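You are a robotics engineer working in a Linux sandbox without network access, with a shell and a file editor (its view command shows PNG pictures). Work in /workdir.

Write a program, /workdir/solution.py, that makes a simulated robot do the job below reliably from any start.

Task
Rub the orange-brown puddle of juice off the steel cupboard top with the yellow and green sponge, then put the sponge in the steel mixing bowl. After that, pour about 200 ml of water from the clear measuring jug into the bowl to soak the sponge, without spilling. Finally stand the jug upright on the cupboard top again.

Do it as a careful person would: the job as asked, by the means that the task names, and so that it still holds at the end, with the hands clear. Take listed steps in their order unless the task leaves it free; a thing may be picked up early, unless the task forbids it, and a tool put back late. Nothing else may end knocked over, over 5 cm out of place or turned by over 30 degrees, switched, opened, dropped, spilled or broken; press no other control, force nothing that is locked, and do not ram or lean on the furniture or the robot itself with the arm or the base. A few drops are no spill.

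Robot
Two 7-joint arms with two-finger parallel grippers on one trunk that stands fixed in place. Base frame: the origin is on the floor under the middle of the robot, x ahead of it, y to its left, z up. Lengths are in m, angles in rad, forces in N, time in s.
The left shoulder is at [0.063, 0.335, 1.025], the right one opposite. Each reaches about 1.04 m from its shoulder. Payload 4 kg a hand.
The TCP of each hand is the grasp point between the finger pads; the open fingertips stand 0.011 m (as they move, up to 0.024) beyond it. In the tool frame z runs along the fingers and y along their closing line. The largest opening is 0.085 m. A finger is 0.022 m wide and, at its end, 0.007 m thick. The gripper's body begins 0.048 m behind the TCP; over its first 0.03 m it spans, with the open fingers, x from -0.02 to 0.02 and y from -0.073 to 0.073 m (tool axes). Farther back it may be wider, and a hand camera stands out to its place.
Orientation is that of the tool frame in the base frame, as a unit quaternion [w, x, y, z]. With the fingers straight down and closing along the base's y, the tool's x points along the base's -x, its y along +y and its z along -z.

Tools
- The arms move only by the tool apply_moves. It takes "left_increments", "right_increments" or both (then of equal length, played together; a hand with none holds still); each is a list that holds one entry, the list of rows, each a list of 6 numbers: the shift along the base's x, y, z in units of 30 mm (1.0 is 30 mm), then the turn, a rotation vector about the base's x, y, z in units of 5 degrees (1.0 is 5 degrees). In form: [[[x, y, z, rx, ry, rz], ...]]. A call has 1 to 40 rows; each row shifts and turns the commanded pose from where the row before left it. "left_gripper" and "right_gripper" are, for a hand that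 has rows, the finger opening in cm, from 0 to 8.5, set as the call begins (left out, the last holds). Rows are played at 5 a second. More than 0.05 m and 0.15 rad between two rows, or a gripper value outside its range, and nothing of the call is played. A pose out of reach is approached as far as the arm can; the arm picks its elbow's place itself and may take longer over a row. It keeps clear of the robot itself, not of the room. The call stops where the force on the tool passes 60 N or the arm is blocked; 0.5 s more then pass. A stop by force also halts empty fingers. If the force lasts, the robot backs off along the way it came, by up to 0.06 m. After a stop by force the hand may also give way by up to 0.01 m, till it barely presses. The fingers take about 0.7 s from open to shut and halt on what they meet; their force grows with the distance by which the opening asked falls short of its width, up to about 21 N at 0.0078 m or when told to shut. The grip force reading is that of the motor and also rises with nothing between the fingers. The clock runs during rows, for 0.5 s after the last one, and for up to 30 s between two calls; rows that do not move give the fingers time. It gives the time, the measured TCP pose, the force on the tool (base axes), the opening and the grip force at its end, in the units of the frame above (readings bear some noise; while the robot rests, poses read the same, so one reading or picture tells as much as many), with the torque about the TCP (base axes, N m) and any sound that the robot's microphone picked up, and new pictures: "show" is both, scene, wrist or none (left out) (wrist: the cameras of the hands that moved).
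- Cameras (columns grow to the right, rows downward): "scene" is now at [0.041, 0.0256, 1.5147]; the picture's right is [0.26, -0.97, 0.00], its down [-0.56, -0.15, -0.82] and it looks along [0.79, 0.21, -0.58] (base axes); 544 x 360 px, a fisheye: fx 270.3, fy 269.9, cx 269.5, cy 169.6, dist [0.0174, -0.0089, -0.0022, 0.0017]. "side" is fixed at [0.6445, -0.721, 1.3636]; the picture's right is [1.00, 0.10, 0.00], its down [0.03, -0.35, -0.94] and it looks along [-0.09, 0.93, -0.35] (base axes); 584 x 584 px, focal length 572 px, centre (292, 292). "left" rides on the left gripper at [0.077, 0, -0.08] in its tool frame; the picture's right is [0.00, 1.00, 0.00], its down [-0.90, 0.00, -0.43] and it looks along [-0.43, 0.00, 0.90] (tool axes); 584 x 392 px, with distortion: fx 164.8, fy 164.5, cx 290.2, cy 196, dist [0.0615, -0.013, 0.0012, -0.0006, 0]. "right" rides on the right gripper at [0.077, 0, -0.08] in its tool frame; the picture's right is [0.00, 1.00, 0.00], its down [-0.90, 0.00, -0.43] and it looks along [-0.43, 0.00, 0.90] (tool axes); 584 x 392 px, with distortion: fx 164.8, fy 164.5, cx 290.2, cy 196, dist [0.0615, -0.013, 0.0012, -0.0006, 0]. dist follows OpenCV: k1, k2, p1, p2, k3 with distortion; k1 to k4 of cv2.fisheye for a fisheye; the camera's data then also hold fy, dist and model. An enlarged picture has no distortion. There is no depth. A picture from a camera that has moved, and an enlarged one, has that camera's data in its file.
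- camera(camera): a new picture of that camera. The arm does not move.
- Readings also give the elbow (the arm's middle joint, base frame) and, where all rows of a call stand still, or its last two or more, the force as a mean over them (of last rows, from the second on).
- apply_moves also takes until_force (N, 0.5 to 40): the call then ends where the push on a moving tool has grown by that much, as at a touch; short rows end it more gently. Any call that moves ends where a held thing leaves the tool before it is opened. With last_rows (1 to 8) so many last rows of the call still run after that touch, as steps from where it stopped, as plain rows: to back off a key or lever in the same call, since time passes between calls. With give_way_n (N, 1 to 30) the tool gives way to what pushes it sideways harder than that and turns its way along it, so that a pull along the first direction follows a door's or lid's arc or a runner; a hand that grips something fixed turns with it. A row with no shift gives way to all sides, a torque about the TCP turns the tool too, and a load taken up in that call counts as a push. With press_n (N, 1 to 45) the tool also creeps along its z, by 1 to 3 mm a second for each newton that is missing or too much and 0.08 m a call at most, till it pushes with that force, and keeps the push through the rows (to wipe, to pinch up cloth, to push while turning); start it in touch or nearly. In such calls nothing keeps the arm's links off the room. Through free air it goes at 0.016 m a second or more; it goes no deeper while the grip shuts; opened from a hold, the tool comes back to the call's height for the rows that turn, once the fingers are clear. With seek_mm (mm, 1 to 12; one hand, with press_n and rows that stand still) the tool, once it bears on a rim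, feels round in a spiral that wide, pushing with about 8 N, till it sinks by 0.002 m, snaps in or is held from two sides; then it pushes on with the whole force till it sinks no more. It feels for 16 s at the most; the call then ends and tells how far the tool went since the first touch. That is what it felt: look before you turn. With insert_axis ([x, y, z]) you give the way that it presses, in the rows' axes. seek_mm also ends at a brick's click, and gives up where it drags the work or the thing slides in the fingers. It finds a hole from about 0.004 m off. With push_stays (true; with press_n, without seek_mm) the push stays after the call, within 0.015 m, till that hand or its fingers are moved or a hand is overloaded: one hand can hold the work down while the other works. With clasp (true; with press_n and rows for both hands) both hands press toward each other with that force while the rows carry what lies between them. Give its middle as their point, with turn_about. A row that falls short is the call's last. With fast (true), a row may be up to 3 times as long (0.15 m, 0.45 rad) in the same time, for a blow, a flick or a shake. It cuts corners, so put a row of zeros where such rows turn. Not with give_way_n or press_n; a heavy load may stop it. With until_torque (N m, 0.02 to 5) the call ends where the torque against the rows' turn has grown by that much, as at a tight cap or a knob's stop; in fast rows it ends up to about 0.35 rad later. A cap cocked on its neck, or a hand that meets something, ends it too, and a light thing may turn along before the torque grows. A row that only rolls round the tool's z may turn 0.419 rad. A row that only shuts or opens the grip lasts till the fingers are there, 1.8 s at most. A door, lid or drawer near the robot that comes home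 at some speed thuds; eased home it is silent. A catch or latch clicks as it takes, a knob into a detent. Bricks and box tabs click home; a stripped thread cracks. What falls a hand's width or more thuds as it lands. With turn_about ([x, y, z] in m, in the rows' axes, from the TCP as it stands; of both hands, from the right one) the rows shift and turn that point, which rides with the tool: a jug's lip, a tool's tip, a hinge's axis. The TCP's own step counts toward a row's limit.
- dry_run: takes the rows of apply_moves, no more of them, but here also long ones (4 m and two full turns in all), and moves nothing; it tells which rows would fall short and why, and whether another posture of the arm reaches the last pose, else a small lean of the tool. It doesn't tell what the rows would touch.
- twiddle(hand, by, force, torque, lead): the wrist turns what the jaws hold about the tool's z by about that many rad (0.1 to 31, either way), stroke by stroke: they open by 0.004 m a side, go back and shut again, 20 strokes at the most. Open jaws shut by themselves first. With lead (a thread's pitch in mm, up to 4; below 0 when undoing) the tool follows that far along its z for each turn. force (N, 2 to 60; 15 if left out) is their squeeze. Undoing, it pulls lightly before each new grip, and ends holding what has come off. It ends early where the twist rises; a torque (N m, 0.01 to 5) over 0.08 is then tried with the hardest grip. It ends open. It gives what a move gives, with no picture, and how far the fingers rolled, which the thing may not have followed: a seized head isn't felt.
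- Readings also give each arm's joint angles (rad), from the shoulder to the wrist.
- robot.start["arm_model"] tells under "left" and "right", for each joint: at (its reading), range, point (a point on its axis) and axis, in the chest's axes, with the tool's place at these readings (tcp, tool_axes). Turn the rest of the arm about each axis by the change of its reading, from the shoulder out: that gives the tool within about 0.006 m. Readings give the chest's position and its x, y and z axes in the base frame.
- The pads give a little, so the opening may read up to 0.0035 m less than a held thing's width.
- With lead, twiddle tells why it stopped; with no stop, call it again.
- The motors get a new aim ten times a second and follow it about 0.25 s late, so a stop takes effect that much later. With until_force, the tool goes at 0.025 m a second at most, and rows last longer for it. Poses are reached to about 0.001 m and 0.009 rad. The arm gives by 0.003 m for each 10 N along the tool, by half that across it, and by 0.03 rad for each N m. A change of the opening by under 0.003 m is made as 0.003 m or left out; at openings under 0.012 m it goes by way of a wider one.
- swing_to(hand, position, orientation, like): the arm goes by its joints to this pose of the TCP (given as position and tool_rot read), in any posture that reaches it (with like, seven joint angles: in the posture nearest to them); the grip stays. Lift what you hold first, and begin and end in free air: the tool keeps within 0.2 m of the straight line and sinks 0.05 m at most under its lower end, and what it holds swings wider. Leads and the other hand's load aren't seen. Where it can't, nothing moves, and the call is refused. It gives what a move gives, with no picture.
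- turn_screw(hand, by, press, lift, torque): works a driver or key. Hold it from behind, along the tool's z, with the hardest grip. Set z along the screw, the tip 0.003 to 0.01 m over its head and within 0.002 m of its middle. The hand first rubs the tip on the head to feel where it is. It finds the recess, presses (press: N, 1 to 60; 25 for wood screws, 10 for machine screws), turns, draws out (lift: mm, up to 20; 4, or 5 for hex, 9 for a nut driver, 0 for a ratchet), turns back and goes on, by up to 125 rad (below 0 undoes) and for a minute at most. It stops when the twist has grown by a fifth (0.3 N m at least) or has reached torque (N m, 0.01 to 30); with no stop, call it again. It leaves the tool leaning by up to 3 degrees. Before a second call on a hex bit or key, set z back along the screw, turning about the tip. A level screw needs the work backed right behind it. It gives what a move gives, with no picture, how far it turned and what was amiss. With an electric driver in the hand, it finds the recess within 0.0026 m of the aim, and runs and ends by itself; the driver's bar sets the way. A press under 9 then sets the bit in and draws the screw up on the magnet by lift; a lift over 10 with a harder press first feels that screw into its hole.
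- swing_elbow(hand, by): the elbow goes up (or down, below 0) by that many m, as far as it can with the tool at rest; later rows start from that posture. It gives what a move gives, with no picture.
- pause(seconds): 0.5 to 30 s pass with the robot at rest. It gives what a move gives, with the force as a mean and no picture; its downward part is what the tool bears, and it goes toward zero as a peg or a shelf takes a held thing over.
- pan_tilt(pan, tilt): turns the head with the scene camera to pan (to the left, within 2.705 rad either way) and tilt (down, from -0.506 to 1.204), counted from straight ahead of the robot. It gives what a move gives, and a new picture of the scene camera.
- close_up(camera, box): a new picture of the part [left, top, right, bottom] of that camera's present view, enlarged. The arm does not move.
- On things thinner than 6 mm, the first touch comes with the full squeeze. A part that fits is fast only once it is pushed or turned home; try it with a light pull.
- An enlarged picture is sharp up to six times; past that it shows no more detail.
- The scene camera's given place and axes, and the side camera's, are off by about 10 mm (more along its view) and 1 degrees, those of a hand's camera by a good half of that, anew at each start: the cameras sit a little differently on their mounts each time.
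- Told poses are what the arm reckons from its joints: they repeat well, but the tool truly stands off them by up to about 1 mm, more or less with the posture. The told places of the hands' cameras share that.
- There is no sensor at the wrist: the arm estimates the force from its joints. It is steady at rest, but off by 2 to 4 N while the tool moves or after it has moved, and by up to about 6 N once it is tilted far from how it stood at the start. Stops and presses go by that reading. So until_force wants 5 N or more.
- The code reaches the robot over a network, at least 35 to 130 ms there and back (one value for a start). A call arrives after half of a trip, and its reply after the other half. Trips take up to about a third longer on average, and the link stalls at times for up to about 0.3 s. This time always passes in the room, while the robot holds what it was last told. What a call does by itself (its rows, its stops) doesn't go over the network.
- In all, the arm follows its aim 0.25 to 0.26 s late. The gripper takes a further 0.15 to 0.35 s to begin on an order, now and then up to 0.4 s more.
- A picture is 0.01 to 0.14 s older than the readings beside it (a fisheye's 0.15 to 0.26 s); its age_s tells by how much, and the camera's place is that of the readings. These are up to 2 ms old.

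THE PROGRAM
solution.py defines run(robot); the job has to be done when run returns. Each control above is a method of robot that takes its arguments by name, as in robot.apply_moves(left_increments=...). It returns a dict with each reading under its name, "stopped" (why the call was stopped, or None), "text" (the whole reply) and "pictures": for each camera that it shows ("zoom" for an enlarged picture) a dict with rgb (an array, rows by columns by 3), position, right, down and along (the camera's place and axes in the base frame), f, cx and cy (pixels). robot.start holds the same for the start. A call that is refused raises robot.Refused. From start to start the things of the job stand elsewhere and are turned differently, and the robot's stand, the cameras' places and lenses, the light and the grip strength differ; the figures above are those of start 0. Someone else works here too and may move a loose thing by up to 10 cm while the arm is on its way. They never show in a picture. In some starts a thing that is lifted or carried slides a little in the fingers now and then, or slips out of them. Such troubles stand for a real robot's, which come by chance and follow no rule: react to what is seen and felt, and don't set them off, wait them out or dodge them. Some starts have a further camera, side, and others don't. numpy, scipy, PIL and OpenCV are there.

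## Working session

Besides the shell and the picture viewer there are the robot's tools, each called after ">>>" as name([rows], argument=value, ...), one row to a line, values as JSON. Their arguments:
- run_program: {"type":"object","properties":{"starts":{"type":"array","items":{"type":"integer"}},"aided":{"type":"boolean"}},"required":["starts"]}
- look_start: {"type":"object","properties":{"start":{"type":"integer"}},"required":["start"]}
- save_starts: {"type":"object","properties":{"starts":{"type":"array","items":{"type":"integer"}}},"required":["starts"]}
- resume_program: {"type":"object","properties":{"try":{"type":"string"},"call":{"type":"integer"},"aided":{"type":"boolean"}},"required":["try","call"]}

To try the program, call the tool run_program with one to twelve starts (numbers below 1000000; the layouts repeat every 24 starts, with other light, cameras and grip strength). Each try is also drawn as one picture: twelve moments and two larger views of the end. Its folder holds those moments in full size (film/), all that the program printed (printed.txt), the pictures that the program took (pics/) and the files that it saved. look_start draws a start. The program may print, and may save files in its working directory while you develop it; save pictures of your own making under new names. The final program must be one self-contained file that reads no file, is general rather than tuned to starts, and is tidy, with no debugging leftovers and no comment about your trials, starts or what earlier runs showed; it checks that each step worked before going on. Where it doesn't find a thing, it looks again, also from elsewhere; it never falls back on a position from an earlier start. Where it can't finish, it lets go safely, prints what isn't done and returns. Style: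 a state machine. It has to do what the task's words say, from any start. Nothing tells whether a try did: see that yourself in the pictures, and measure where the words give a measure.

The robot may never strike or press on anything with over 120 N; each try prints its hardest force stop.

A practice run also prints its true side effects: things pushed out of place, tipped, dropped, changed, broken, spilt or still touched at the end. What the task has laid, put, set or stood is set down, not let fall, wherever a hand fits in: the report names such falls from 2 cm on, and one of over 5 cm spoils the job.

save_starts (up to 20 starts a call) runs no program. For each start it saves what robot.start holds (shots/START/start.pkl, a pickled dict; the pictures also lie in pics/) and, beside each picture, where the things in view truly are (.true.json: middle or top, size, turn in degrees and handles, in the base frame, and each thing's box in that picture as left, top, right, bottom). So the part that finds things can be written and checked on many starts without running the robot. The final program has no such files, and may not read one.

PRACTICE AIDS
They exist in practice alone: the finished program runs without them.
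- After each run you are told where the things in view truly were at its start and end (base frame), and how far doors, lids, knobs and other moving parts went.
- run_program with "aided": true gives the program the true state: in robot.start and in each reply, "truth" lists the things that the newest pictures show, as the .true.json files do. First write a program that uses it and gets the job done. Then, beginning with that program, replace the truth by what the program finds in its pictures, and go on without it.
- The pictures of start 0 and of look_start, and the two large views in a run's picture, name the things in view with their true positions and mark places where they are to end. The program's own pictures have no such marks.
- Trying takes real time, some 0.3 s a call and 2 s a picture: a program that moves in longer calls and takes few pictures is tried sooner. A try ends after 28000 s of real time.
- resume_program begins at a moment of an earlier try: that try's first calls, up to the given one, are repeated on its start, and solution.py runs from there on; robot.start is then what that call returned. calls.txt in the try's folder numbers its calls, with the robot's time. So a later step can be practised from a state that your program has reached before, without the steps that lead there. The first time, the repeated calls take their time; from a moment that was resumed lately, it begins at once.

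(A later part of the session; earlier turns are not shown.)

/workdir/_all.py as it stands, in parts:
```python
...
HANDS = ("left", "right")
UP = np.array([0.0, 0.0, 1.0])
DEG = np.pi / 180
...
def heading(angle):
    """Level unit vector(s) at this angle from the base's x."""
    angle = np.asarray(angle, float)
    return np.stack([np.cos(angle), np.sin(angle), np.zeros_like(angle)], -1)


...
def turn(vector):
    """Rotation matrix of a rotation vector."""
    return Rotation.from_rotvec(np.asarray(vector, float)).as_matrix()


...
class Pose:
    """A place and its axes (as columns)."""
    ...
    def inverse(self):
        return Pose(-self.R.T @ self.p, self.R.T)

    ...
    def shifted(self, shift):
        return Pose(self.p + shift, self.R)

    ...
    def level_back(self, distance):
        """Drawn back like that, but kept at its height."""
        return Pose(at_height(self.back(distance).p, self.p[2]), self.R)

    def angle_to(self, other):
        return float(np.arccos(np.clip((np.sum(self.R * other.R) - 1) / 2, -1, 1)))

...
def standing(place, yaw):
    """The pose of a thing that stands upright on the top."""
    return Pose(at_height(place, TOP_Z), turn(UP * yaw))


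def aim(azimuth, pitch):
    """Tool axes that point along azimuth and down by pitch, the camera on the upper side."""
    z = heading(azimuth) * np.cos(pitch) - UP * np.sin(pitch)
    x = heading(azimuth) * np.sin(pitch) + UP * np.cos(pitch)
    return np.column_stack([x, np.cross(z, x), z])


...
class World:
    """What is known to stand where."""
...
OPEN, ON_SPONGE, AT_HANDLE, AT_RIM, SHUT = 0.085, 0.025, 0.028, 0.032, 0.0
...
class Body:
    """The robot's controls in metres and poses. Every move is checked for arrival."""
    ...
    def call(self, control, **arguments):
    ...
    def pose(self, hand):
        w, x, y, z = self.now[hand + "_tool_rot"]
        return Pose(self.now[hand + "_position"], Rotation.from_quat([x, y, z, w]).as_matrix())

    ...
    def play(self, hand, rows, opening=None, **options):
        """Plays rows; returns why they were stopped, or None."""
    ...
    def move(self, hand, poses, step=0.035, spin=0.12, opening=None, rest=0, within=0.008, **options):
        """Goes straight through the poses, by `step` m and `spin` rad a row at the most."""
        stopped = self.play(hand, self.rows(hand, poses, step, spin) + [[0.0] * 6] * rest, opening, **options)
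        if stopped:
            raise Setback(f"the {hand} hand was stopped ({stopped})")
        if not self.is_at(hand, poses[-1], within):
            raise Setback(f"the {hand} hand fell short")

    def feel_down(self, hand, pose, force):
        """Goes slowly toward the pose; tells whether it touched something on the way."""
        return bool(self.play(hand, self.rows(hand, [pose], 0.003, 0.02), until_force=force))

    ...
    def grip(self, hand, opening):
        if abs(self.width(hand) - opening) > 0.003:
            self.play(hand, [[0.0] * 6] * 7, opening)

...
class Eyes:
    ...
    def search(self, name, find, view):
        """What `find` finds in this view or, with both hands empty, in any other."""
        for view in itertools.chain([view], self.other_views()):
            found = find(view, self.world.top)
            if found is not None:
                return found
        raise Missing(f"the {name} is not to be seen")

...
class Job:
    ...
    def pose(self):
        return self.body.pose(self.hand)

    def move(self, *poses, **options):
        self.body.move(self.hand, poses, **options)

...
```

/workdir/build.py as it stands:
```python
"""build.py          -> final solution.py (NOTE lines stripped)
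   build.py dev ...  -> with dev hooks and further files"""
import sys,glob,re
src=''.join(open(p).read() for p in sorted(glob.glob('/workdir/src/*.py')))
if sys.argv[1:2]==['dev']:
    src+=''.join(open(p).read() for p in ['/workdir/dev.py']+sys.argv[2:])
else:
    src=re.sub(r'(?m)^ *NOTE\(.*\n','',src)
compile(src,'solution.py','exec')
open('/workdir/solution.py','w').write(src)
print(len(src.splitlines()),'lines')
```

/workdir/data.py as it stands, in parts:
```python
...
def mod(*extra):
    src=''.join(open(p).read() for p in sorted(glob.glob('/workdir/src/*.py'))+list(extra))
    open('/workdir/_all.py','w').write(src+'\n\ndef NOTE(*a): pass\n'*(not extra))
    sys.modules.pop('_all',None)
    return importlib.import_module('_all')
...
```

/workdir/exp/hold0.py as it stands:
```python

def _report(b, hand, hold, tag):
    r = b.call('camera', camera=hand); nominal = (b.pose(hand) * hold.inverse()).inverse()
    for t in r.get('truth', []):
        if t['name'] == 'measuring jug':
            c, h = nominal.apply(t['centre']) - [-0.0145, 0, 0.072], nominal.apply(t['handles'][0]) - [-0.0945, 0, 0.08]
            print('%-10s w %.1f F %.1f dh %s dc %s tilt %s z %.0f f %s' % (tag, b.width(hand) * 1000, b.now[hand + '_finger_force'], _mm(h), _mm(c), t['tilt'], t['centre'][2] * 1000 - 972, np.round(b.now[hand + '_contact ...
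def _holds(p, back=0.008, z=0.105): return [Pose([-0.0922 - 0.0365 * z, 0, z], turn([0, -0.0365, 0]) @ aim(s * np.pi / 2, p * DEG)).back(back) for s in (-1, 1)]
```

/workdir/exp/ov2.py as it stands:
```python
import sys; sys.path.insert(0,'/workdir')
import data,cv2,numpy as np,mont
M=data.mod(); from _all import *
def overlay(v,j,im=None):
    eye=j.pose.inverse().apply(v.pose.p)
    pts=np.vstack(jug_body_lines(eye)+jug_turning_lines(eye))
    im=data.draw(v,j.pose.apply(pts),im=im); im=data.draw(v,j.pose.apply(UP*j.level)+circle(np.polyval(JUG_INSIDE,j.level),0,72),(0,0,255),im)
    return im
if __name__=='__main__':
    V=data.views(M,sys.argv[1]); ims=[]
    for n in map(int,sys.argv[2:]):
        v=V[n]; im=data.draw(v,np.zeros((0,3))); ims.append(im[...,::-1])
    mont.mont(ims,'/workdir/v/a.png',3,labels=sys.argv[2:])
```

```bash
cd /workdir && cat > exp/hold1.py <<'E'

def run(robot):
    b = Body(robot, World()); hand = 'left'
    hold = min(_holds(22) + _holds(30) + _holds(37), key=lambda h: (b.pose(hand) * h.inverse()).tilt)
    _report(b, hand, hold, 'closed'); p0 = b.pose(hand)
    for dz in (0.03, 0.05, 0.07, 0.09, 0.11, 0.13, 0.165):
        b.move(hand, [p0.shifted(UP * dz)], step=0.01); _report(b, hand, hold, 'up %.0f' % (dz * 1000))
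    for i in range(3):
        b.call('pause', seconds=2); _report(b, hand, hold, 'pause')
E
python build.py dev exp/hold0.py exp/hold1.py
```

```text
1893 lines
```

>>> resume_program(try="034_start49", call=156, aided=true)

```text
start 49: the program ran to its end; ended at 414 s after 21 calls; force stops 0; side effects: jug is still touched; picture: runs/036_start49/film.png
truly, at the start (base frame, m): sponge middle [0.7, -0.267, 0.916]; bowl top [0.643, 0.258, 0.904], turned -84.0 degrees; measuring jug middle [0.941, 0.119, 0.972], turned 154.0 degrees; steel mixing bowl middle [0.643, 0.258, 0.962], turned -84.0 degrees; steel cupboard top top [0.742, -0.05, 0.9], turned -90.0 degrees
truly, at the end (base frame, m): sponge middle [0.644, 0.256, 0.92]; measuring jug middle [0.819, 0.098, 1.133], turned -108.0 degrees; steel mixing bowl middle [0.643, 0.258, 0.962], turned -84.0 degrees; steel cupboard top top [0.742, -0.05, 0.9], turned -90.0 degrees; lid middle [0.967, 0.4, 1.006], turned -90.0 degrees
closed     w 9.9 F 23.6 dh [-0.8 -5.6  0.2] dc [-0.8 -2.1  1.4] tilt 0 z 1 f [ 1. -1.  2.]
up 30      w 10.5 F 23.4 dh [-1.4 -7.3 -2. ] dc [-1.7 -0.6 -3.8] tilt 3 z 26 f [-0. -1. -5.]
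up 50      w 10.5 F 23.6 dh [-1.6 -7.4 -2.4] dc [-1.8 -0.8 -3.2] tilt 3 z 45 f [-0. -1. -6.]
up 70      w 10.5 F 23.7 dh [-1.7 -7.1 -2.1] dc [-1.9 -0.5 -3.9] tilt 3 z 67 f [ 0. -2. -5.]
up 90      w 10.5 F 24.1 dh [-1.6 -7.4 -2.5] dc [-1.8 -0.8 -3.3] tilt 3 z 87 f [ 0. -3. -5.]
up 110     w 10.5 F 23.6 dh [-1.5 -7.3 -2.8] dc [-1.8 -0.7 -3.5] tilt 3 z 105 f [ 1. -1. -5.]
up 130     w 10.5 F 24.1 dh [-1.7 -7.9 -2.3] dc [-1.9 -1.3 -4. ] tilt 3 z 126 f [ 0. -1. -6.]
up 165     w 10.5 F 24.0 dh [-1.7 -7.7 -2.2] dc [-1.9 -1.  -4. ] tilt 3 z 161 f [ 1. -1. -7.]
pause      w 10.5 F 24.0 dh [-1.9 -7.7 -2. ] dc [-2.1 -1.  -3.8] tilt 3 z 161 f [ 1. -1. -6.]
pause      w 10.5 F 24.2 dh [-1.9 -7.7 -2. ] dc [-2.1 -1.  -3.8] tilt 3 z 161 f [ 1. -1. -6.]
pause      w 10.5 F 24.1 dh [-1.9 -7.7 -2. ] dc [-2.1 -1.  -3.8] tilt 3 z 161 f [ 1. -1. -6.]
```

```bash
cd /workdir && cat > exp/hold1.py <<'E'

def run(robot):
    b = Body(robot, World()); hand = 'left'
    hold = min(_holds(22) + _holds(30) + _holds(37), key=lambda h: (b.pose(hand) * h.inverse()).tilt)
    p0 = b.pose(hand)
    if p0.p[2] < 1.05:
        p = Pose([0.781, 0.027, 1.009], p0.R)
        b.move(hand, [p.shifted(UP * 0.03), p.shifted(UP * 0.165)], step=0.01)
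    _report(b, hand, hold, 'up')
    for i in range(3):
        b.call('pause', seconds=2); _report(b, hand, hold, 'pause')
E
python build.py dev exp/hold0.py exp/hold1.py
```

```text
1895 lines
```

>>> resume_program(try="034_start49", call=156, aided=true)

```text
start 49: the program ran to its end; ended at 407 s after 8 calls; force stops 0; side effects: jug is still touched; picture: runs/037_start49/film.png
truly, at the start (base frame, m): sponge middle [0.7, -0.267, 0.916]; bowl top [0.643, 0.258, 0.904], turned -84.0 degrees; measuring jug middle [0.941, 0.119, 0.972], turned 154.0 degrees; steel mixing bowl middle [0.643, 0.258, 0.962], turned -84.0 degrees; steel cupboard top top [0.742, -0.05, 0.9], turned -90.0 degrees
truly, at the end (base frame, m): sponge middle [0.644, 0.256, 0.92]; measuring jug middle [0.818, 0.098, 1.135], turned -110.0 degrees; steel mixing bowl middle [0.643, 0.258, 0.962], turned -84.0 degrees; steel cupboard top top [0.742, -0.05, 0.9], turned -90.0 degrees; lid middle [0.967, 0.4, 1.006], turned -90.0 degrees
up         w 9.9 F 23.8 dh [-0.5 -5.3  0. ] dc [-0.9 -1.   0.4] tilt 0 z 163 f [-0. -1. -5.]
pause      w 9.9 F 23.9 dh [-1.4 -5.3 -0.8] dc [-0.9 -0.5  0. ] tilt 0 z 163 f [ 0. -1. -5.]
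pause      w 9.9 F 23.7 dh [-1.4 -5.3 -0.8] dc [-0.9 -0.5  0. ] tilt 0 z 163 f [ 0. -1. -5.]
pause      w 9.9 F 23.7 dh [-1.4 -5.3 -0.8] dc [-0.9 -0.5  0. ] tilt 0 z 163 f [ 0. -1. -6.]
```

>>> resume_program(try="034_start49", call=157, aided=true)

```text
start 49: the program ran to its end; ended at 407 s after 7 calls; force stops 0; side effects: jug is still touched; picture: runs/038_start49/film.png
truly, at the start (base frame, m): sponge middle [0.7, -0.267, 0.916]; bowl top [0.643, 0.258, 0.904], turned -84.0 degrees; measuring jug middle [0.941, 0.119, 0.972], turned 154.0 degrees; steel mixing bowl middle [0.643, 0.258, 0.962], turned -84.0 degrees; steel cupboard top top [0.742, -0.05, 0.9], turned -90.0 degrees
truly, at the end (base frame, m): sponge middle [0.644, 0.256, 0.92]; measuring jug middle [0.82, 0.098, 1.136], turned -109.0 degrees; steel mixing bowl middle [0.643, 0.258, 0.962], turned -84.0 degrees; steel cupboard top top [0.742, -0.05, 0.9], turned -90.0 degrees; lid middle [0.967, 0.4, 1.006], turned -90.0 degrees
up         w 9.9 F 24.3 dh [-1.6 -5.7 -0.2] dc [-1.1 -0.8  0.5] tilt 0 z 164 f [ 0. -1. -5.]
pause      w 9.9 F 23.8 dh [-0.9 -5.3 -0.3] dc [-1.3 -1.   0.6] tilt 0 z 164 f [ 0. -1. -5.]
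pause      w 9.9 F 23.4 dh [-0.9 -5.3 -0.3] dc [-1.3 -1.   0.6] tilt 0 z 164 f [-0. -1. -5.]
pause      w 9.9 F 23.8 dh [-0.9 -5.3 -0.3] dc [-1.3 -1.   0.6] tilt 0 z 164 f [-0. -1. -5.]
```

```bash
cd /workdir && cat > exp/depth.py <<'E'
import sys; sys.path.insert(0,'/workdir')
import data,os,glob,pickle,re,numpy as np
M=data.mod(); from _all import *
rows=[]
for pat in sys.argv[1:]:
  for d in sorted(glob.glob(f'/workdir/runs/{pat}_start*')):
    L=open(d+'/log.txt').read().splitlines(); P=[]; st=None; new=False
    for l in L:
        if l.startswith('=='): st=l.split()[1]
        if l.startswith('gauge'): vol=int(l.split()[1])
        m=re.search(r'apply (\w) .* p=\[(.*?)\] w=([\d.]+) ',l)
        if m:
            P.append(np.array(m[2].split(),float)); w=float(m[3])
            if st=='grip_jug' and 'until_force' in l:
                v=P[-1]-P[-2]; pitch=np.degrees(np.arctan2(-v[2],np.hypot(*v[:2]))); pitch=min((22,30,37,15,8),key=lambda p:abs(p-pitch)); new=True
        m=re.match(r'inhand jug \[(.*?)\] \(array\(\[(.*?)\]\), (\d+)\)',l)
        if m and new:
            new=False; c=np.array(m[1].split(),float); h=np.array(m[2].split(','),float); p=np.radians(pitch)
            down=np.array([-np.cos(p),0,np.sin(p)]); fwd=np.array([np.sin(p),0,np.cos(p)])
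            h0=np.array([0,0,8])+25*down; c0=np.array([0,0,8])+33*down
            rows.append((pitch,(h-h0)@fwd,(h-h0)@down,(c-c0)@fwd,(c-c0)@down,int(m[3]),w*1000,vol,d.split('/')[-1]))
for p in (8,15,22,30,37):
    R=[r for r in rows if r[0]==p]
    if not R: continue
    A=np.array([r[1:5] for r in R]); print(p,len(R),'handle fwd/down, centre fwd/down mean',A.mean(0).round(1),'sd',A.std(0).round(1))
    for r in sorted(R,key=lambda r:-r[1])[:5]: print('   ',np.round(r[1:7],1),r[7:])
E
python exp/depth.py 024 025 026 034
```

```text
22 24 handle fwd/down, centre fwd/down mean [ 1.9  0.3 -1.3  4.5] sd [2.3 0.8 2.5 2.9]
    [ 7.5 -0.6  4.3  4.2  1.  10. ] (470, '026_start24')
    [ 6.7  1.9  4.4  9.9  6.  11.6] (480, '025_start20')
    [ 4.5 -0.  -1.7 13.9  8.  13.6] (604, '025_start20')
    [ 4.3  1.8  2.5  4.8  1.  10. ] (322, '026_start24')
    [ 4.3  1.  -0.2  3.7  1.  10.1] (488, '024_start11')
30 73 handle fwd/down, centre fwd/down mean [5.2 0.6 0.7 3.8] sd [2.8 1.2 3.1 1.8]
    [12.4  5.   8.2  8.8  2.   9.9] (579, '024_start16')
    [11.9  0.1  8.1  4.1  1.  10.1] (308, '025_start5')
    [11.4  4.5  6.4  8.2  2.  10.4] (590, '025_start1')
    [10.6  3.7  6.1  7.6  1.   9.9] (434, '024_start16')
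    [10.1  3.6  5.6  8.   2.  10.4] (557, '024_start14')
37 2 handle fwd/down, centre fwd/down mean [ 8.9  2.5 24.4 22.7] sd [ 1.2  1.4 16.  13.9]
    [10.   1.1  8.4  8.9  4.  11.2] (463, '034_start55')
    [ 7.7  4.  40.3 36.6 25.  13.5] (608, '034_start49')
```

```bash
cd /workdir && awk '/== grip_jug/{f=1} f' runs/034_start58/log.txt | grep -v "picture\|swing" | cut -c1-170 | head -14; cat > exp/hold2.py <<'E'

def _truth_jug(b, hand):
    for cam in (hand, 'scene'):
        for t in b.call('camera', camera=cam).get('truth', []):
            if t['name'] == 'measuring jug':
                c, h = np.array(t['centre']), np.array(t['handles'][0]); a = np.radians(t['yaw'])
                return standing((h - 0.0945 * heading(a) + c - 0.0145 * heading(a)) / 2, a + np.pi)
def run(robot):
    b = Body(robot, World()); hand = min(HANDS, key=b.width)
    for pitch, z, back in TRIALS:
        try:
            jug = _truth_jug(b, hand)
            hold = min(_holds(pitch, back, z), key=lambda h: b.pose(hand).angle_to(jug * h)); g = jug * hold
            print('--- pitch', pitch, 'z', z, 'back', back)
            b.move(hand, [g.back(0.07)], step=0.015, rest=1)
            for d in STEPS_IN:
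                b.move(hand, [g.back(d)], step=0.005); 
                if d <= 0.016: _report(b, hand, Pose(hold.back(d).p, hold.R), 'in %.0f' % (d * 1000))
            b.grip(hand, SHUT); _report(b, hand, hold, 'closed')
            b.move(hand, [g.shifted(UP * 0.04)], step=0.01, rest=3); _report(b, hand, hold, 'lifted')
            b.move(hand, [g], step=0.005); b.grip(hand, AT_HANDLE)
            b.move(hand, [g.level_back(0.052).shifted(-UP * 0.003), g.back(0.07)], step=0.008)
        except Setback as e:
            print('setback', e); b.grip(hand, AT_HANDLE); b.move(hand, [b.pose(hand).level_back(0.06)], step=0.008, within=0.05)
E
cat > exp/t.py <<'E'

TRIALS = [(30, 0.105, 0.008), (30, 0.095, 0.008), (30, 0.095, 0.0), (37, 0.092, 0.004)]; STEPS_IN = (0.016, 0.008, 0.0)
E
python build.py dev exp/hold0.py exp/hold2.py exp/t.py
```

```text
== grip_jug  t=275 call=106
jug left [ 0.715 -0.123  0.899] yaw 64.4 tilt 0.3 fit 0.70 level 0.0782 (606 ml) wfit 0.81 | moved [-1.   4.4 -1.1] [ 0.1 -0.2 -0.9] | err handle [ 0.5  1.  -1.5] centre 
gauge 606 ml wfit 0.81
   #109 277.6 apply l n=5  p=[ 0.611 -0.182  1.044] w=0.0282 F=[2. 1. 2.] q=[ 1.06  0.61  0.23  1.54  1.44  0.31 -1.74] 
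== grip_jug  t=278 call=109
jug left [ 0.716 -0.124  0.899] yaw 63.8 tilt 0.4 fit 0.67 level 0.0777 (601 ml) wfit 0.78 | moved [ 0.2 -0.7 -0.5] [ 0.1 -0.4 -0.5] | err handle [-0.2  0.6 -1.1] centre 
gauge 601 ml wfit 0.78
   #112 279.3 apply l n=2  p=[ 0.612 -0.182  1.044] w=0.0282 F=[ 0. -2.  2.] q=[ 1.07  0.61  0.25  1.54  1.47  0.29 -1.78] 
   #113 282.8 apply l n=15 {'until_force': 12} p=[ 0.667 -0.208  1.01 ] w=0.0275 F=[ 1. -3.  3.] q=[ 0.97  0.77  0.19  1.35  1.38  0.28 -1.65] 
   #114 286.2 apply l n=7 {'left_gripper': 0.0} p=[ 0.668 -0.207  1.009] w=0.0099 F=[0. 2. 3.] q=[ 0.96  0.77  0.19  1.35  1.37  0.27 -1.64] 
   truth: measuring jug [0.712, -0.138, 0.973] -> [0.702, -0.139, 1.13] yaw -110.0
   #115 290.1 apply l n=17  p=[ 0.666 -0.207  1.173] w=0.0125 F=[ 1.  0. -5.] q=[ 0.75  0.64 -0.21  1.07  0.93  0.62 -0.93] 
== carry_jug  t=290 call=115
   truth: measuring jug [0.702, -0.139, 1.13] -> [0.65, 0.294, 1.118] yaw -68.0
1910 lines
```

>>> resume_program(try="034_start58", call=112, aided=true)

```text
start 58: the program ran to its end; ended at 359 s after 60 calls; force stops 0; side effects: none; picture: runs/039_start58/film.png
truly, at the start (base frame, m): sponge middle [0.547, -0.25, 0.916]; measuring jug middle [0.719, -0.135, 0.972], turned -62.0 degrees; steel mixing bowl middle [0.619, 0.409, 0.962], turned 98.0 degrees; steel cupboard top top [0.742, 0.0, 0.9], turned -90.0 degrees
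truly, at the end (base frame, m): sponge middle [0.635, 0.411, 0.925]; measuring jug middle [0.721, -0.133, 0.972], turned -112.0 degrees; steel mixing bowl middle [0.619, 0.409, 0.962], turned 98.0 degrees; tea towel middle [0.798, -0.45, 0.903], its own corners [[0.684, -0.617, 0.901], [0.689, -0.615, 0.903], [0.688, -0.608, 0.904], [0.688, -0.604, 0.906]], 27% lying open
truly, parts that move: right steel cupboard sliding door slides from 0 (shut) to 640 (open) mm: 0 at the start, 0 to 0 on the way, 0 at the end; left steel cupboard sliding door slides from 0 (shut) to 640 (open) mm: 0 at the start, 0 to 0 on the way, 0 at the end
--- pitch 30 z 0.105 back 0.008
in 16      w 28.2 F 0.0 dh [-1.   0.6  0.5] dc [-0.5 -0.4  0.3] tilt 0 z 0 f [ 1. -1.  2.]
in 8       w 28.2 F 0.1 dh [ 0.2 -0.   0.7] dc [ 0.6 -0.7  0.5] tilt 0 z 0 f [0. 0. 1.]
in 0       w 27.5 F 0.2 dh [ 2.1 -1.3 -1.3] dc [ 2.2 -1.3 -1.1] tilt 0 z 0 f [-2. -1.  5.]
closed     w 9.9 F 20.9 dh [-0.4 -2.5  0.4] dc [-0.3 -0.   1. ] tilt 0 z 0 f [2. 1. 3.]
lifted     w 12.2 F 20.9 dh [-2.5 -1.6  0.3] dc [-3.3  6.9 -5.2] tilt 4 z 37 f [ 2.  0. -4.]
--- pitch 30 z 0.095 back 0.008
in 16      w 27.5 F 0.1 dh [-1.2  0.7  0.4] dc [-0.6  0.5  0.6] tilt 0 z 0 f [ 2. -0.  1.]
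in 8       w 27.5 F 0.0 dh [ 0.2  0.1 -0.5] dc [ 0.7  0.2 -0.8] tilt 0 z 0 f [ 1. -0.  2.]
in 0       w 27.5 F 0.1 dh [ 1.  -2.  -0.9] dc [ 1.5 -1.8 -0.8] tilt 0 z 0 f [0. 0. 1.]
closed     w 9.6 F 20.8 dh [-0.8 -2.3 -1.2] dc [-0.7 -1.5 -0.2] tilt 0 z 1 f [2. 1. 3.]
lifted     w 13.4 F 21.0 dh [-2.7 -1.8 -2.4] dc [ -4.7   1.5 -12.9] tilt 9 z 26 f [ 1. -0. -5.]
--- pitch 30 z 0.095 back 0.0
in 16      w 27.5 F 0.1 dh [-0.7 -0.3  0.2] dc [-0.9  0.2  0.5] tilt 0 z 0 f [ 1. -1.  4.]
in 8       w 27.2 F 0.1 dh [ 0.6 -2.3  1.3] dc [ 1.2 -1.3  0.7] tilt 0 z 0 f [-0. -2.  1.]
in 0       w 27.2 F 0.0 dh [  2.4 -10.8  -0.2] dc [ 2.8 -4.6 -0.8] tilt 0 z 0 f [-1. -1.  5.]
closed     w 9.6 F 20.3 dh [-0.7 -9.6  0.2] dc [-0.8 -4.6  1.1] tilt 0 z 1 f [3. 0. 2.]
lifted     w 13.4 F 20.5 dh [-2.3 -9.   0.3] dc [ -4.4  -4.1 -11. ] tilt 9 z 29 f [ 1. -0. -4.]
--- pitch 37 z 0.092 back 0.004
in 16      w 27.5 F 0.1 dh [ 1.  -0.2  0.5] dc [1.2 0.1 0.6] tilt 0 z 0 f [1. 0. 2.]
in 8       w 27.2 F 0.2 dh [ 1.5 -1.8 -0.9] dc [ 1.8 -1.5 -0.9] tilt 0 z 0 f [-1. -2.  3.]
in 0       w 27.5 F 0.0 dh [ 3.  -9.5  1.6] dc [ 3.4 -4.5  1.3] tilt 0 z 0 f [-0. -2.  2.]
closed     w 9.9 F 20.8 dh [-1.2 -8.8  0.7] dc [-1.2 -5.1  0.4] tilt 0 z 0 f [2. 1. 3.]
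lifted     w 13.4 F 20.7 dh [-2.  -8.9 -0.3] dc [ -3.4  -6.6 -10.2] tilt 8 z 29 f [ 2.  0. -6.]
```

```bash
cd /workdir && cat > exp/hold2.py <<'E'

def _truth_jug(b, hand):
    for cam in (hand, 'scene'):
        for t in b.call('camera', camera=cam).get('truth', []):
            if t['name'] == 'measuring jug':
                c, h = np.array(t['centre']), np.array(t['handles'][0]); a = np.radians(t['yaw'])
                return standing((h - 0.0945 * heading(a) + c - 0.0145 * heading(a)) / 2, a + np.pi)
def run(robot):
    b = Body(robot, World()); hand = min(HANDS, key=b.width)
    for pitch, z, back, swerve, narrow in TRIALS:
        try:
            jug = _truth_jug(b, hand)
            hs = [Pose([-0.0922 - 0.0365 * z, 0, z], turn([0, -0.0365, 0]) @ aim(s * (np.pi / 2 - swerve * DEG), pitch * DEG)).back(back) for s in (-1, 1)]
            hold = min(hs, key=lambda h: b.pose(hand).angle_to(jug * h)); g = jug * hold
            print('--- pitch', pitch, 'z', z, 'back', back, 'swerve', swerve, 'narrow', narrow)
            b.move(hand, [g.back(0.07)], step=0.015, rest=1)
            b.move(hand, [g.back(0.014 - back)], step=0.005); b.grip(hand, narrow)
            for d in STEPS_IN:
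                if d < back: continue
                b.move(hand, [g.back(d - back)], step=0.005); _report(b, hand, hold.back(d - back), 'in %.0f' % (d * 1000))
            b.move(hand, [g], step=0.005)
            b.grip(hand, SHUT); _report(b, hand, hold, 'closed')
            b.move(hand, [g.shifted(UP * 0.04)], step=0.01, rest=3); _report(b, hand, hold, 'lifted')
            b.move(hand, [g], step=0.005); b.grip(hand, narrow); b.move(hand, [g.level_back(0.014 - back)], step=0.005); b.grip(hand, AT_HANDLE)
            b.move(hand, [g.level_back(0.06).shifted(-UP * 0.003), g.back(0.07)], step=0.008)
        except Setback as e:
            print('setback', e); b.grip(hand, AT_HANDLE); b.move(hand, [b.pose(hand).level_back(0.06)], step=0.008, within=0.05)
E
cat > exp/t.py <<'E'

TRIALS = [(30, 0.105, -0.002, 0, 0.017), (22, 0.108, -0.002, 0, 0.017), (15, 0.111, -0.002, 0, 0.017), (22, 0.108, -0.002, 8, 0.02)]; STEPS_IN = (0.01, 0.006, 0.002, -0.002)
E
python build.py dev exp/hold0.py exp/hold2.py exp/t.py
```

```text
1913 lines
```

>>> resume_program(try="034_start58", call=112, aided=true)

```text
start 58: the program ran to its end; ended at 385 s after 88 calls; force stops 0; side effects: none; picture: runs/040_start58/film.png
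truly, at the start (base frame, m): sponge middle [0.547, -0.25, 0.916]; measuring jug middle [0.719, -0.135, 0.972], turned -62.0 degrees; steel mixing bowl middle [0.619, 0.409, 0.962], turned 98.0 degrees; steel cupboard top top [0.742, 0.0, 0.9], turned -90.0 degrees
truly, at the end (base frame, m): measuring jug middle [0.699, -0.132, 0.972], turned -106.0 degrees; steel mixing bowl middle [0.619, 0.409, 0.962], turned 98.0 degrees; steel cupboard top top [0.742, 0.0, 0.9], turned -90.0 degrees; tea towel middle [0.798, -0.45, 0.903], its own corners [[0.684, -0.617, 0.901], [0.689, -0.615, 0.903], [0.688, -0.608, 0.904], [0.688, -0.604, 0.906]], 27% lying open
--- pitch 30 z 0.105 back -0.002 swerve 0 narrow 0.017
in 10      w 17.3 F 0.1 dh [-1.2  0.7 -0.4] dc [-0.8 -0.3 -0.6] tilt 0 z 0 f [1. 0. 2.]
in 6       w 17.3 F 0.1 dh [ 0.3 -0.3  0. ] dc [ 0.8 -0.5  0.2] tilt 0 z 0 f [1. 1. 4.]
in 2       w 17.3 F 0.0 dh [ 0.6 -0.2  0.4] dc [ 1.2 -1.1  1.8] tilt 0 z 1 f [-0.  0.  2.]
in -2      w 17.3 F 0.0 dh [ 1.3 -4.8 -0.8] dc [ 1.3 -2.9 -1.3] tilt 0 z 0 f [ 0. -1.  1.]
closed     w 9.6 F 21.5 dh [-1.4 -5.1  0.3] dc [-1.3 -4.9  1.4] tilt 0 z 1 f [3. 2. 4.]
lifted     w 11.5 F 20.8 dh [-2.7 -2.3  0.2] dc [-3.6  2.6 -5.8] tilt 6 z 34 f [ 1.  1. -5.]
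--- pitch 22 z 0.108 back -0.002 swerve 0 narrow 0.017
in 10      w 17.6 F 0.1 dh [ 0.  -0.1  0.4] dc [ 0.5 -0.1  0.1] tilt 0 z 0 f [2. 0. 1.]
in 6       w 17.6 F 0.0 dh [-0.  -0.5 -0.5] dc [ 0.5 -0.5 -0.3] tilt 0 z 0 f [0. 1. 1.]
in 2       w 17.6 F 0.1 dh [-0.5 -0.4 -0.2] dc [ 0.  -0.5 -0.5] tilt 0 z 0 f [ 1. -0.  3.]
in -2      w 17.3 F 0.0 dh [ 0.5 -1.4 -0. ] dc [ 1.  -0.8  0.1] tilt 0 z 0 f [ 0. -2.  3.]
closed     w 10.2 F 21.2 dh [-1.4 -1.5  0.2] dc [-0.8 -1.8  1.7] tilt 0 z 1 f [2. 1. 2.]
lifted     w 12.2 F 20.9 dh [-3.  -1.6 -0.3] dc [-3.8  1.1 -4.3] tilt 4 z 35 f [ 1. -0. -5.]
--- pitch 15 z 0.111 back -0.002 swerve 0 narrow 0.017
in 10      w 17.3 F 0.0 dh [-0.2  0.6 -0.6] dc [-0.2 -0.5 -0.4] tilt 0 z 0 f [ 0. -0.  4.]
in 6       w 17.3 F 0.0 dh [0.2 0.7 0.5] dc [ 0.2 -0.4  0.4] tilt 0 z 0 f [2. 0. 3.]
in 2       w 17.6 F 0.0 dh [-1.   0.9  0.2] dc [-1.  -0.2  0.2] tilt 0 z 0 f [0. 1. 2.]
in -2      w 17.6 F 0.0 dh [ 1.   0.4 -0.5] dc [ 0.7 -0.3 -0.4] tilt 0 z 0 f [ 3. -0.  3.]
closed     w 10.9 F 21.0 dh [-2.  -0.9  1.1] dc [-1.  -1.4  1.3] tilt 0 z 0 f [0. 0. 2.]
lifted     w 13.1 F 21.0 dh [-4.2 -0.7  0.8] dc [-4.6  1.3 -5.5] tilt 5 z 36 f [ 0.  0. -5.]
--- pitch 22 z 0.108 back -0.002 swerve 8 narrow 0.02
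in 10      w 19.5 F 0.1 dh [-0.1  0.1 -0.2] dc [ 1.   0.6 -0.2] tilt 0 z 0 f [1. 0. 3.]
in 6       w 19.5 F 0.1 dh [-0.4  0.4 -0.1] dc [ 0.6 -0.1 -0.1] tilt 0 z 0 f [ 1. -0.  3.]
in 2       w 19.8 F 0.0 dh [-1.   0.2  0.2] dc [-0.  -0.1  0.1] tilt 0 z 0 f [ 0. -1.  3.]
in -2      w 19.8 F 0.0 dh [-0.4 -0.1  0. ] dc [ 0.7 -0.1  0.1] tilt 0 z 0 f [0. 0. 2.]
closed     w 11.5 F 19.1 dh [-1.8  0.4 -0.4] dc [-1.5  4.5 -0.2] tilt 0 z 0 f [2. 1. 2.]
lifted     w 12.8 F 21.0 dh [-4.2  0.5 -0.6] dc [-6.6 15.5 -6.7] tilt 7 z 33 f [ 2.  0. -4.]
```

```bash
cd /workdir && cat > exp/hold3.py <<'E'

def run(robot):
    b = Body(robot, World()); hand = min(HANDS, key=b.width)
    for pitch, z, back, tip in TRIALS:
        try:
            jug = _truth_jug(b, hand)
            hold = min(_holds(pitch, back, z), key=lambda h: b.pose(hand).angle_to(jug * h)); g = jug * hold
            print('--- pitch', pitch, 'z', z, 'back', back, 'tip', tip)
            b.move(hand, [g.back(0.07)], step=0.015, rest=1)
            b.move(hand, [g.back(0.014 - back)], step=0.005); b.grip(hand, 0.018)
            b.move(hand, [g], step=0.004)
            b.grip(hand, SHUT); _report(b, hand, hold, 'closed')
            def tipped(a): return jug * Pose([0.051, 0, 0], turn([0, a * DEG, 0])) * Pose([-0.051, 0, 0]) * hold
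            way = [tipped(a) for a in np.linspace(0, tip, 6)]
            if tip: b.move(hand, way[1:], step=0.008, spin=0.04); _report(b, hand, hold, 'tipped')
            up = way[-1].shifted(UP * 0.06)
            b.move(hand, [up], step=0.01, rest=3); _report(b, hand, hold, 'lifted')
            for amp in JOLTS:
                rows = [[0, 0, s * amp / 0.03, 0, 0, 0] for s in (1, 1, -1, -1, 1, 1, -1, -1)] + [[0] * 6] * 2
                st = b.play(hand, rows, fast=True); _report(b, hand, hold, 'jolt %.0f' % (amp * 1000))
                if st: print(st); return
            b.move(hand, [way[-1].shifted(UP * 0.02)], step=0.01); b.feel_down(hand, way[-1], 6)
            b.move(hand, way[::-1], step=0.008, spin=0.04); _report(b, hand, hold, 'down'); b.grip(hand, 0.018)
            b.move(hand, [g.shifted(-UP * 0.003), g.level_back(0.06).shifted(-UP * 0.003), g.back(0.07)], step=0.008); b.grip(hand, AT_HANDLE)
        except Setback as e:
            print('setback', e); b.grip(hand, AT_HANDLE); b.move(hand, [b.pose(hand).level_back(0.06)], step=0.008, within=0.05)
E
cat > exp/t.py <<'E'

TRIALS = [(22, 0.108, 0.002, 25), (30, 0.105, 0.003, 25), (22, 0.108, 0.002, 15), (22, 0.108, 0.002, 0), (30, 0.105, 0.003, 0), (30, 0.105, 0.013, 0)]; JOLTS = (0.04, 0.08)
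E
python build.py dev exp/hold0.py exp/hold2.py exp/hold3.py exp/t.py
```

```text
1939 lines
```

>>> resume_program(try="034_start58", call=112, aided=true)

```text
start 58: the program ran to its end; ended at 457 s after 99 calls; force stops 1, the hardest at 60 N; side effects: jug is still touched; picture: runs/041_start58/film.png
truly, at the start (base frame, m): sponge middle [0.547, -0.25, 0.916]; measuring jug middle [0.719, -0.135, 0.972], turned -62.0 degrees; steel mixing bowl middle [0.619, 0.409, 0.962], turned 98.0 degrees; steel cupboard top top [0.742, 0.0, 0.9], turned -90.0 degrees
truly, at the end (base frame, m): measuring jug middle [0.703, -0.138, 0.978], turned -109.0 degrees; steel mixing bowl middle [0.619, 0.409, 0.962], turned 98.0 degrees; tea towel middle [0.798, -0.45, 0.903], its own corners [[0.684, -0.617, 0.901], [0.689, -0.615, 0.903], [0.688, -0.608, 0.904], [0.688, -0.604, 0.906]], 27% lying open
 -0.  -0.6] dc [-0.9  2.5 -0.1] tilt 26 z 82 f [ 2.  0. -5.]
jolt 80    w 10.9 F 20.4 dh [-2.  -0.1 -0. ] dc [-1.4  2.4  0.5] tilt 26 z 83 f [ 1.  0. -6.]
down       w 10.9 F 21.0 dh [-2.2 -0.2  0.2] dc [-2.2  2.6  0.1] tilt 1 z 1 f [ 1.  2. -4.]
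--- pitch 30 z 0.105 back 0.003 tip 25
closed     w 10.9 F 20.7 dh [-0.8 -0.6 -0.3] dc [-0.7 -1.9  1.2] tilt 0 z 1 f [3. 1. 3.]
tipped     w 10.9 F 20.0 dh [-0.7 -0.  -0.6] dc [-0.1 -0.4 -0.6] tilt 25 z 21 f [ 2.  1. -6.]
lifted     w 10.9 F 20.5 dh [-1.7  0.  -0.6] dc [-1.1 -0.6 -0.2] tilt 25 z 80 f [ 0.  1. -5.]
jolt 40    w 10.9 F 20.5 dh [-1.4  0.5 -0.9] dc [-0.8 -0.1 -0.5] tilt 25 z 80 f [-0.  1. -5.]
jolt 80    w 10.2 F 21.2 dh [-2.4  1.1 -0.4] dc [-2.2  1.2 -0.1] tilt 25 z 81 f [ 2. -1. -4.]
down       w 10.2 F 20.9 dh [-1.7  0.6 -1.2] dc [-0.7  1.5 -0.4] tilt 2 z 2 f [0. 1. 1.]
--- pitch 22 z 0.108 back 0.002 tip 15
closed     w 10.9 F 20.9 dh [-1.8 -0.  -0.1] dc [-1.1  1.1  1.3] tilt 0 z 1 f [2. 2. 2.]
tipped     w 10.9 F 20.6 dh [-1.7 -0.6 -0.5] dc [-0.8  2.4 -0.2] tilt 15 z 14 f [ 2.  0. -4.]
lifted     w 10.9 F 21.3 dh [-1.7 -0.3  0.1] dc [-1.5  2.4 -0.5] tilt 16 z 75 f [ 2. -1. -6.]
jolt 40    w 11.2 F 20.8 dh [-2.2 -0.3 -0.1] dc [-1.9  2.5 -0.5] tilt 16 z 75 f [ 0.  1. -4.]
jolt 80    w 11.2 F 20.1 dh [-2.  -0.6  0.4] dc [-1.8  3.4 -1. ] tilt 17 z 75 f [ 1.  1. -5.]
down       w 10.2 F 20.5 dh [-1.6 -0.2  0.4] dc [-0.8  2.3  1.7] tilt 0 z 1 f [1. 0. 0.]
--- pitch 22 z 0.108 back 0.002 tip 0
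closed     w 10.2 F 20.8 dh [-0.9 -1.3  0.6] dc [-1.   0.   1.1] tilt 0 z 0 f [2. 2. 3.]
lifted     w 12.5 F 20.7 dh [-3.8 -0.9  0.5] dc [-3.8  5.1 -5. ] tilt 4 z 55 f [ 0. -1. -5.]
jolt 40    w 13.4 F 21.0 dh [-4.4 -0.1  1.4] dc [-5.7  6.4 -8. ] tilt 7 z 52 f [ 0. -1. -6.]
jolt 80    w 14.7 F 21.0 dh [-5.6  0.2  2. ] dc [ -8.8   5.9 -11.6] tilt 11 z 48 f [ 0.  1. -6.]
down       w 9.9 F 20.9 dh [-0.9 -0.7  2.2] dc [-1.   0.5  3. ] tilt 3 z 3 f [ 0. -1.  1.]
--- pitch 30 z 0.105 back 0.003 tip 0
closed     w 10.2 F 20.4 dh [-0.8 -1.4  0.1] dc [-0.4 -1.3  1.4] tilt 0 z 1 f [2. 1. 1.]
lifted     w 11.5 F 20.9 dh [-1.9  0.2 -0.8] dc [-2.6  2.8 -3.2] tilt 4 z 57 f [ 0. -0. -6.]
jolt 40    w 13.1 F 21.5 dh [-4.2  1.6 -0.4] dc [-5.8  9.  -8.6] tilt 8 z 52 f [ 2.  0. -6.]
jolt 80    w 11.2 F 20.2 dh [-3.  -1.6  2.3] dc [-3.   0.6 -1.3] tilt 5 z 5 f [ 2. -1. -5.]
stopped in row 10 (left hand): the force on the tool passed its limit at 60 N (the readings are from after the stop); the commanded pose is now the measured one
```

```bash
cd /workdir && grep CHAOS runs/034_start55/log.txt; awk '/== fetch_sponge/{f=1} f' runs/034_start55/log.txt | grep -v "picture\|swing\|go_on" | cut -c1-175 | head -48; python exp/ov2.py 034_start55 13
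```

```text
CHAOS ('bowl', False) [64.4 63.7  0. ] -12
CHAOS ('sponge', False) [ 13.9 -58.8   0. ] -6
CHAOS drop in stow_sponge
CHAOS ('bowl', True) [31.6 71.4  0. ] 0
== fetch_sponge  t=36 call=17
sponge scene fit 0.92 at [ 0.617 -0.322  0.9  ] yaw -110 size [0.09  0.06  0.032] err [ 6.9 -2.4]
CHAOS ('sponge', False) [ 13.9 -58.8   0. ] -6
== grip_sponge  t=49 call=20
sponge right fit 0.92 at [ 0.609 -0.325  0.9  ] yaw -114 size [0.09  0.06  0.032] err [-0.6 -5. ]
   #22 52.2 apply r n=3  p=[ 0.529 -0.325  1.136] w=0.0851 F=[ 2. -1. -1.] q=[-0.01  0.38 -0.03  1.1   0.01  1.66  1.13] 
== grip_sponge  t=52 call=22
sponge right fit 0.93 at [ 0.607 -0.324  0.9  ] yaw -114 size [0.09  0.06  0.032] err [-3.2 -3.8]
   #24 55.3 apply r n=6  p=[ 0.608 -0.324  0.987] w=0.0851 F=[ 1. -1.  2.] q=[-0.01  0.61 -0.04  1.19  0.02  1.34  1.13] 
== grip_sponge  t=55 call=24
sponge right fit 0.93 at [ 0.61  -0.323  0.9  ] yaw -112 size [0.09  0.06  0.032] err [ 0.2 -3.3]
   #26 57.6 apply r n=2  p=[ 0.61  -0.323  0.986] w=0.0851 F=[-1. -1.  1.] q=[-0.01  0.62 -0.04  1.18  0.03  1.34  1.16] 
   #27 60.8 apply r n=13 {'until_force': 12} p=[ 0.612 -0.323  0.925] w=0.0851 F=[-0. -2.  1.] q=[-0.01  0.67 -0.04  1.29  0.03  1.18  1.15] 
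   #28 63.4 apply r n=7 {'right_gripper': 0.0} p=[ 0.612 -0.323  0.929] w=0.0269 F=[1. 1. 6.] q=[-0.02  0.67 -0.05  1.29  0.03  1.18  1.16] 
   truth: sponge [0.612, -0.321, 0.916] -> [0.61, -0.321, 0.943] yaw None
   #29 65.0 apply r n=5  p=[ 0.61  -0.324  0.96 ] w=0.0264 F=[ 0. -1.  0.] q=[-0.02  0.64 -0.05  1.24  0.03  1.27  1.16] 
== wipe  t=65 call=29
inhand sponge [ 2.4 -0.5 18. ] 
bowl scene [0.59 0.34 0.9 ] fit 0.15 seen 9.00 err [ 7.6 80.3]
bowl scene [0.585 0.264 0.9  ] fit 0.76 seen 2809.00 err [2.6 3.7]
inhand sponge [ 2.4 -0.5 17.9] 
jug scene [ 0.894 -0.214  0.902] yaw -25.2 tilt 0.4 fit 0.59 level 0.0619 (464 ml) wfit 0.64 | moved [-0.  -0.3  1.6] [ 0.2 -0.4  0.6] | err handle [ 2.9 -2.3  1. ] centre [ 2
   truth: sponge [0.61, -0.321, 0.942] -> [0.6, -0.131, 0.954] yaw None
   #33 71.0 apply r n=7  p=[ 0.6   -0.133  0.971] w=0.0259 F=[ 0. -1. -0.] q=[ 0.34  0.69 -0.01  1.1   0.    1.36  0.7 ] 
   truth: sponge [0.6, -0.131, 0.954] -> [0.601, -0.131, 0.92] yaw None
   #34 72.0 apply r n=2  p=[ 0.6   -0.133  0.938] w=0.0259 F=[ 1. -2.  0.] q=[ 0.34  0.71 -0.01  1.17  0.01  1.25  0.69] 
   #35 73.7 apply r n=6 {'press_n': 8.0} p=[ 0.601 -0.133  0.93 ] w=0.0269 F=[ 1. -2.  5.] q=[ 0.34  0.72 -0.01  1.19  0.01  1.23  0.69] 
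   truth: sponge [0.601, -0.131, 0.916] -> [0.53, -0.067, 0.916] yaw None
   #36 82.3 apply r n=40 {'press_n': 8.0} p=[ 0.53  -0.069  0.928] w=0.0269 F=[-3.  1.  8.] q=[ 0.47  0.64 -0.06  1.35  0.03  1.16  0.53] 
   truth: sponge [0.53, -0.067, 0.916] -> [0.556, -0.037, 0.916] yaw None
   #37 90.9 apply r n=40 {'press_n': 8.0} p=[ 0.555 -0.038  0.928] w=0.0269 F=[ 3. -2.  8.] q=[ 0.5   0.72 -0.07  1.2   0.05  1.22  0.48] 
   truth: sponge [0.556, -0.037, 0.916] -> [0.628, -0.076, 0.916] yaw None
   #38 94.5 apply r n=15 {'press_n': 8.0} p=[ 0.628 -0.079  0.928] w=0.0269 F=[-3.  0. 10.] q=[ 0.38  0.85 -0.07  0.94  0.05  1.36  0.62] 
   truth: sponge [0.628, -0.076, 0.916] -> [0.633, -0.082, 0.95] yaw None
   #39 95.7 apply r n=3  p=[ 0.632 -0.085  0.967] w=0.0259 F=[ 0. -0. -0.] q=[ 0.38  0.84 -0.07  0.84  0.05  1.48  0.62] 
== check_top  t=96 call=39
== recover  t=96 call=39
== wipe  t=96 call=39
inhand sponge [ 2.6 -0.7 17.9] 
bowl scene [0.584 0.263 0.9  ] fit 0.74 seen 9.00 err [2.  2.7]
bowl scene [0.584 0.263 0.9  ] fit 0.74 seen 2809.00 err [2.  2.7]
inhand sponge [ 2.6 -0.7 17.9] 
jug scene [ 0.895 -0.215  0.9  ] yaw -24.9 tilt 0.0 fit 0.34 level 0.0623 (467 ml) wfit 0.60 | moved [ 1.4 -0.1  0.2] [0.  0.  0.3] | err handle [ 4.7 -2.9  0.2] centre [ 4.3 
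jug scene [0.855 0.575 0.903] yaw -175.0 tilt 0.4 fit 0.20 level 0.0558 (412 ml) wfit 0.31 | err handle [144.6 755.1   3. ] centre [ -8.1 783.2   3.3] yaw -150.0 truetilt 0
jug scene [ 0.896 -0.215  0.9  ] yaw -25.7 tilt 0.3 fit 0.36 level 0.0624 (468 ml) wfit 0.60 | err handle [ 6.1 -1.2 -0.5] centre [ 5.1 -0.9 -0.5] yaw -0.7 truetilt 0
jug scene [1.021 0.708 0.898] yaw 74.2 tilt 0.3 fit 0.20 level 0.0852 (667 ml) wfit 0.24 | err handle [189.7 788.8  -2.3] centre [138.5 900.8  -2. ] yaw 99.2 truetilt 0
   truth: sponge [0.633, -0.082, 0.949] -> [0.621, -0.115, 0.954] yaw None
   #46 102.8 apply r n=4  p=[ 0.621 -0.118  0.972] w=0.0259 F=[ 2. -0.  1.] q=[ 0.3   0.76 -0.13  0.97  0.09  1.42  0.89] 
```

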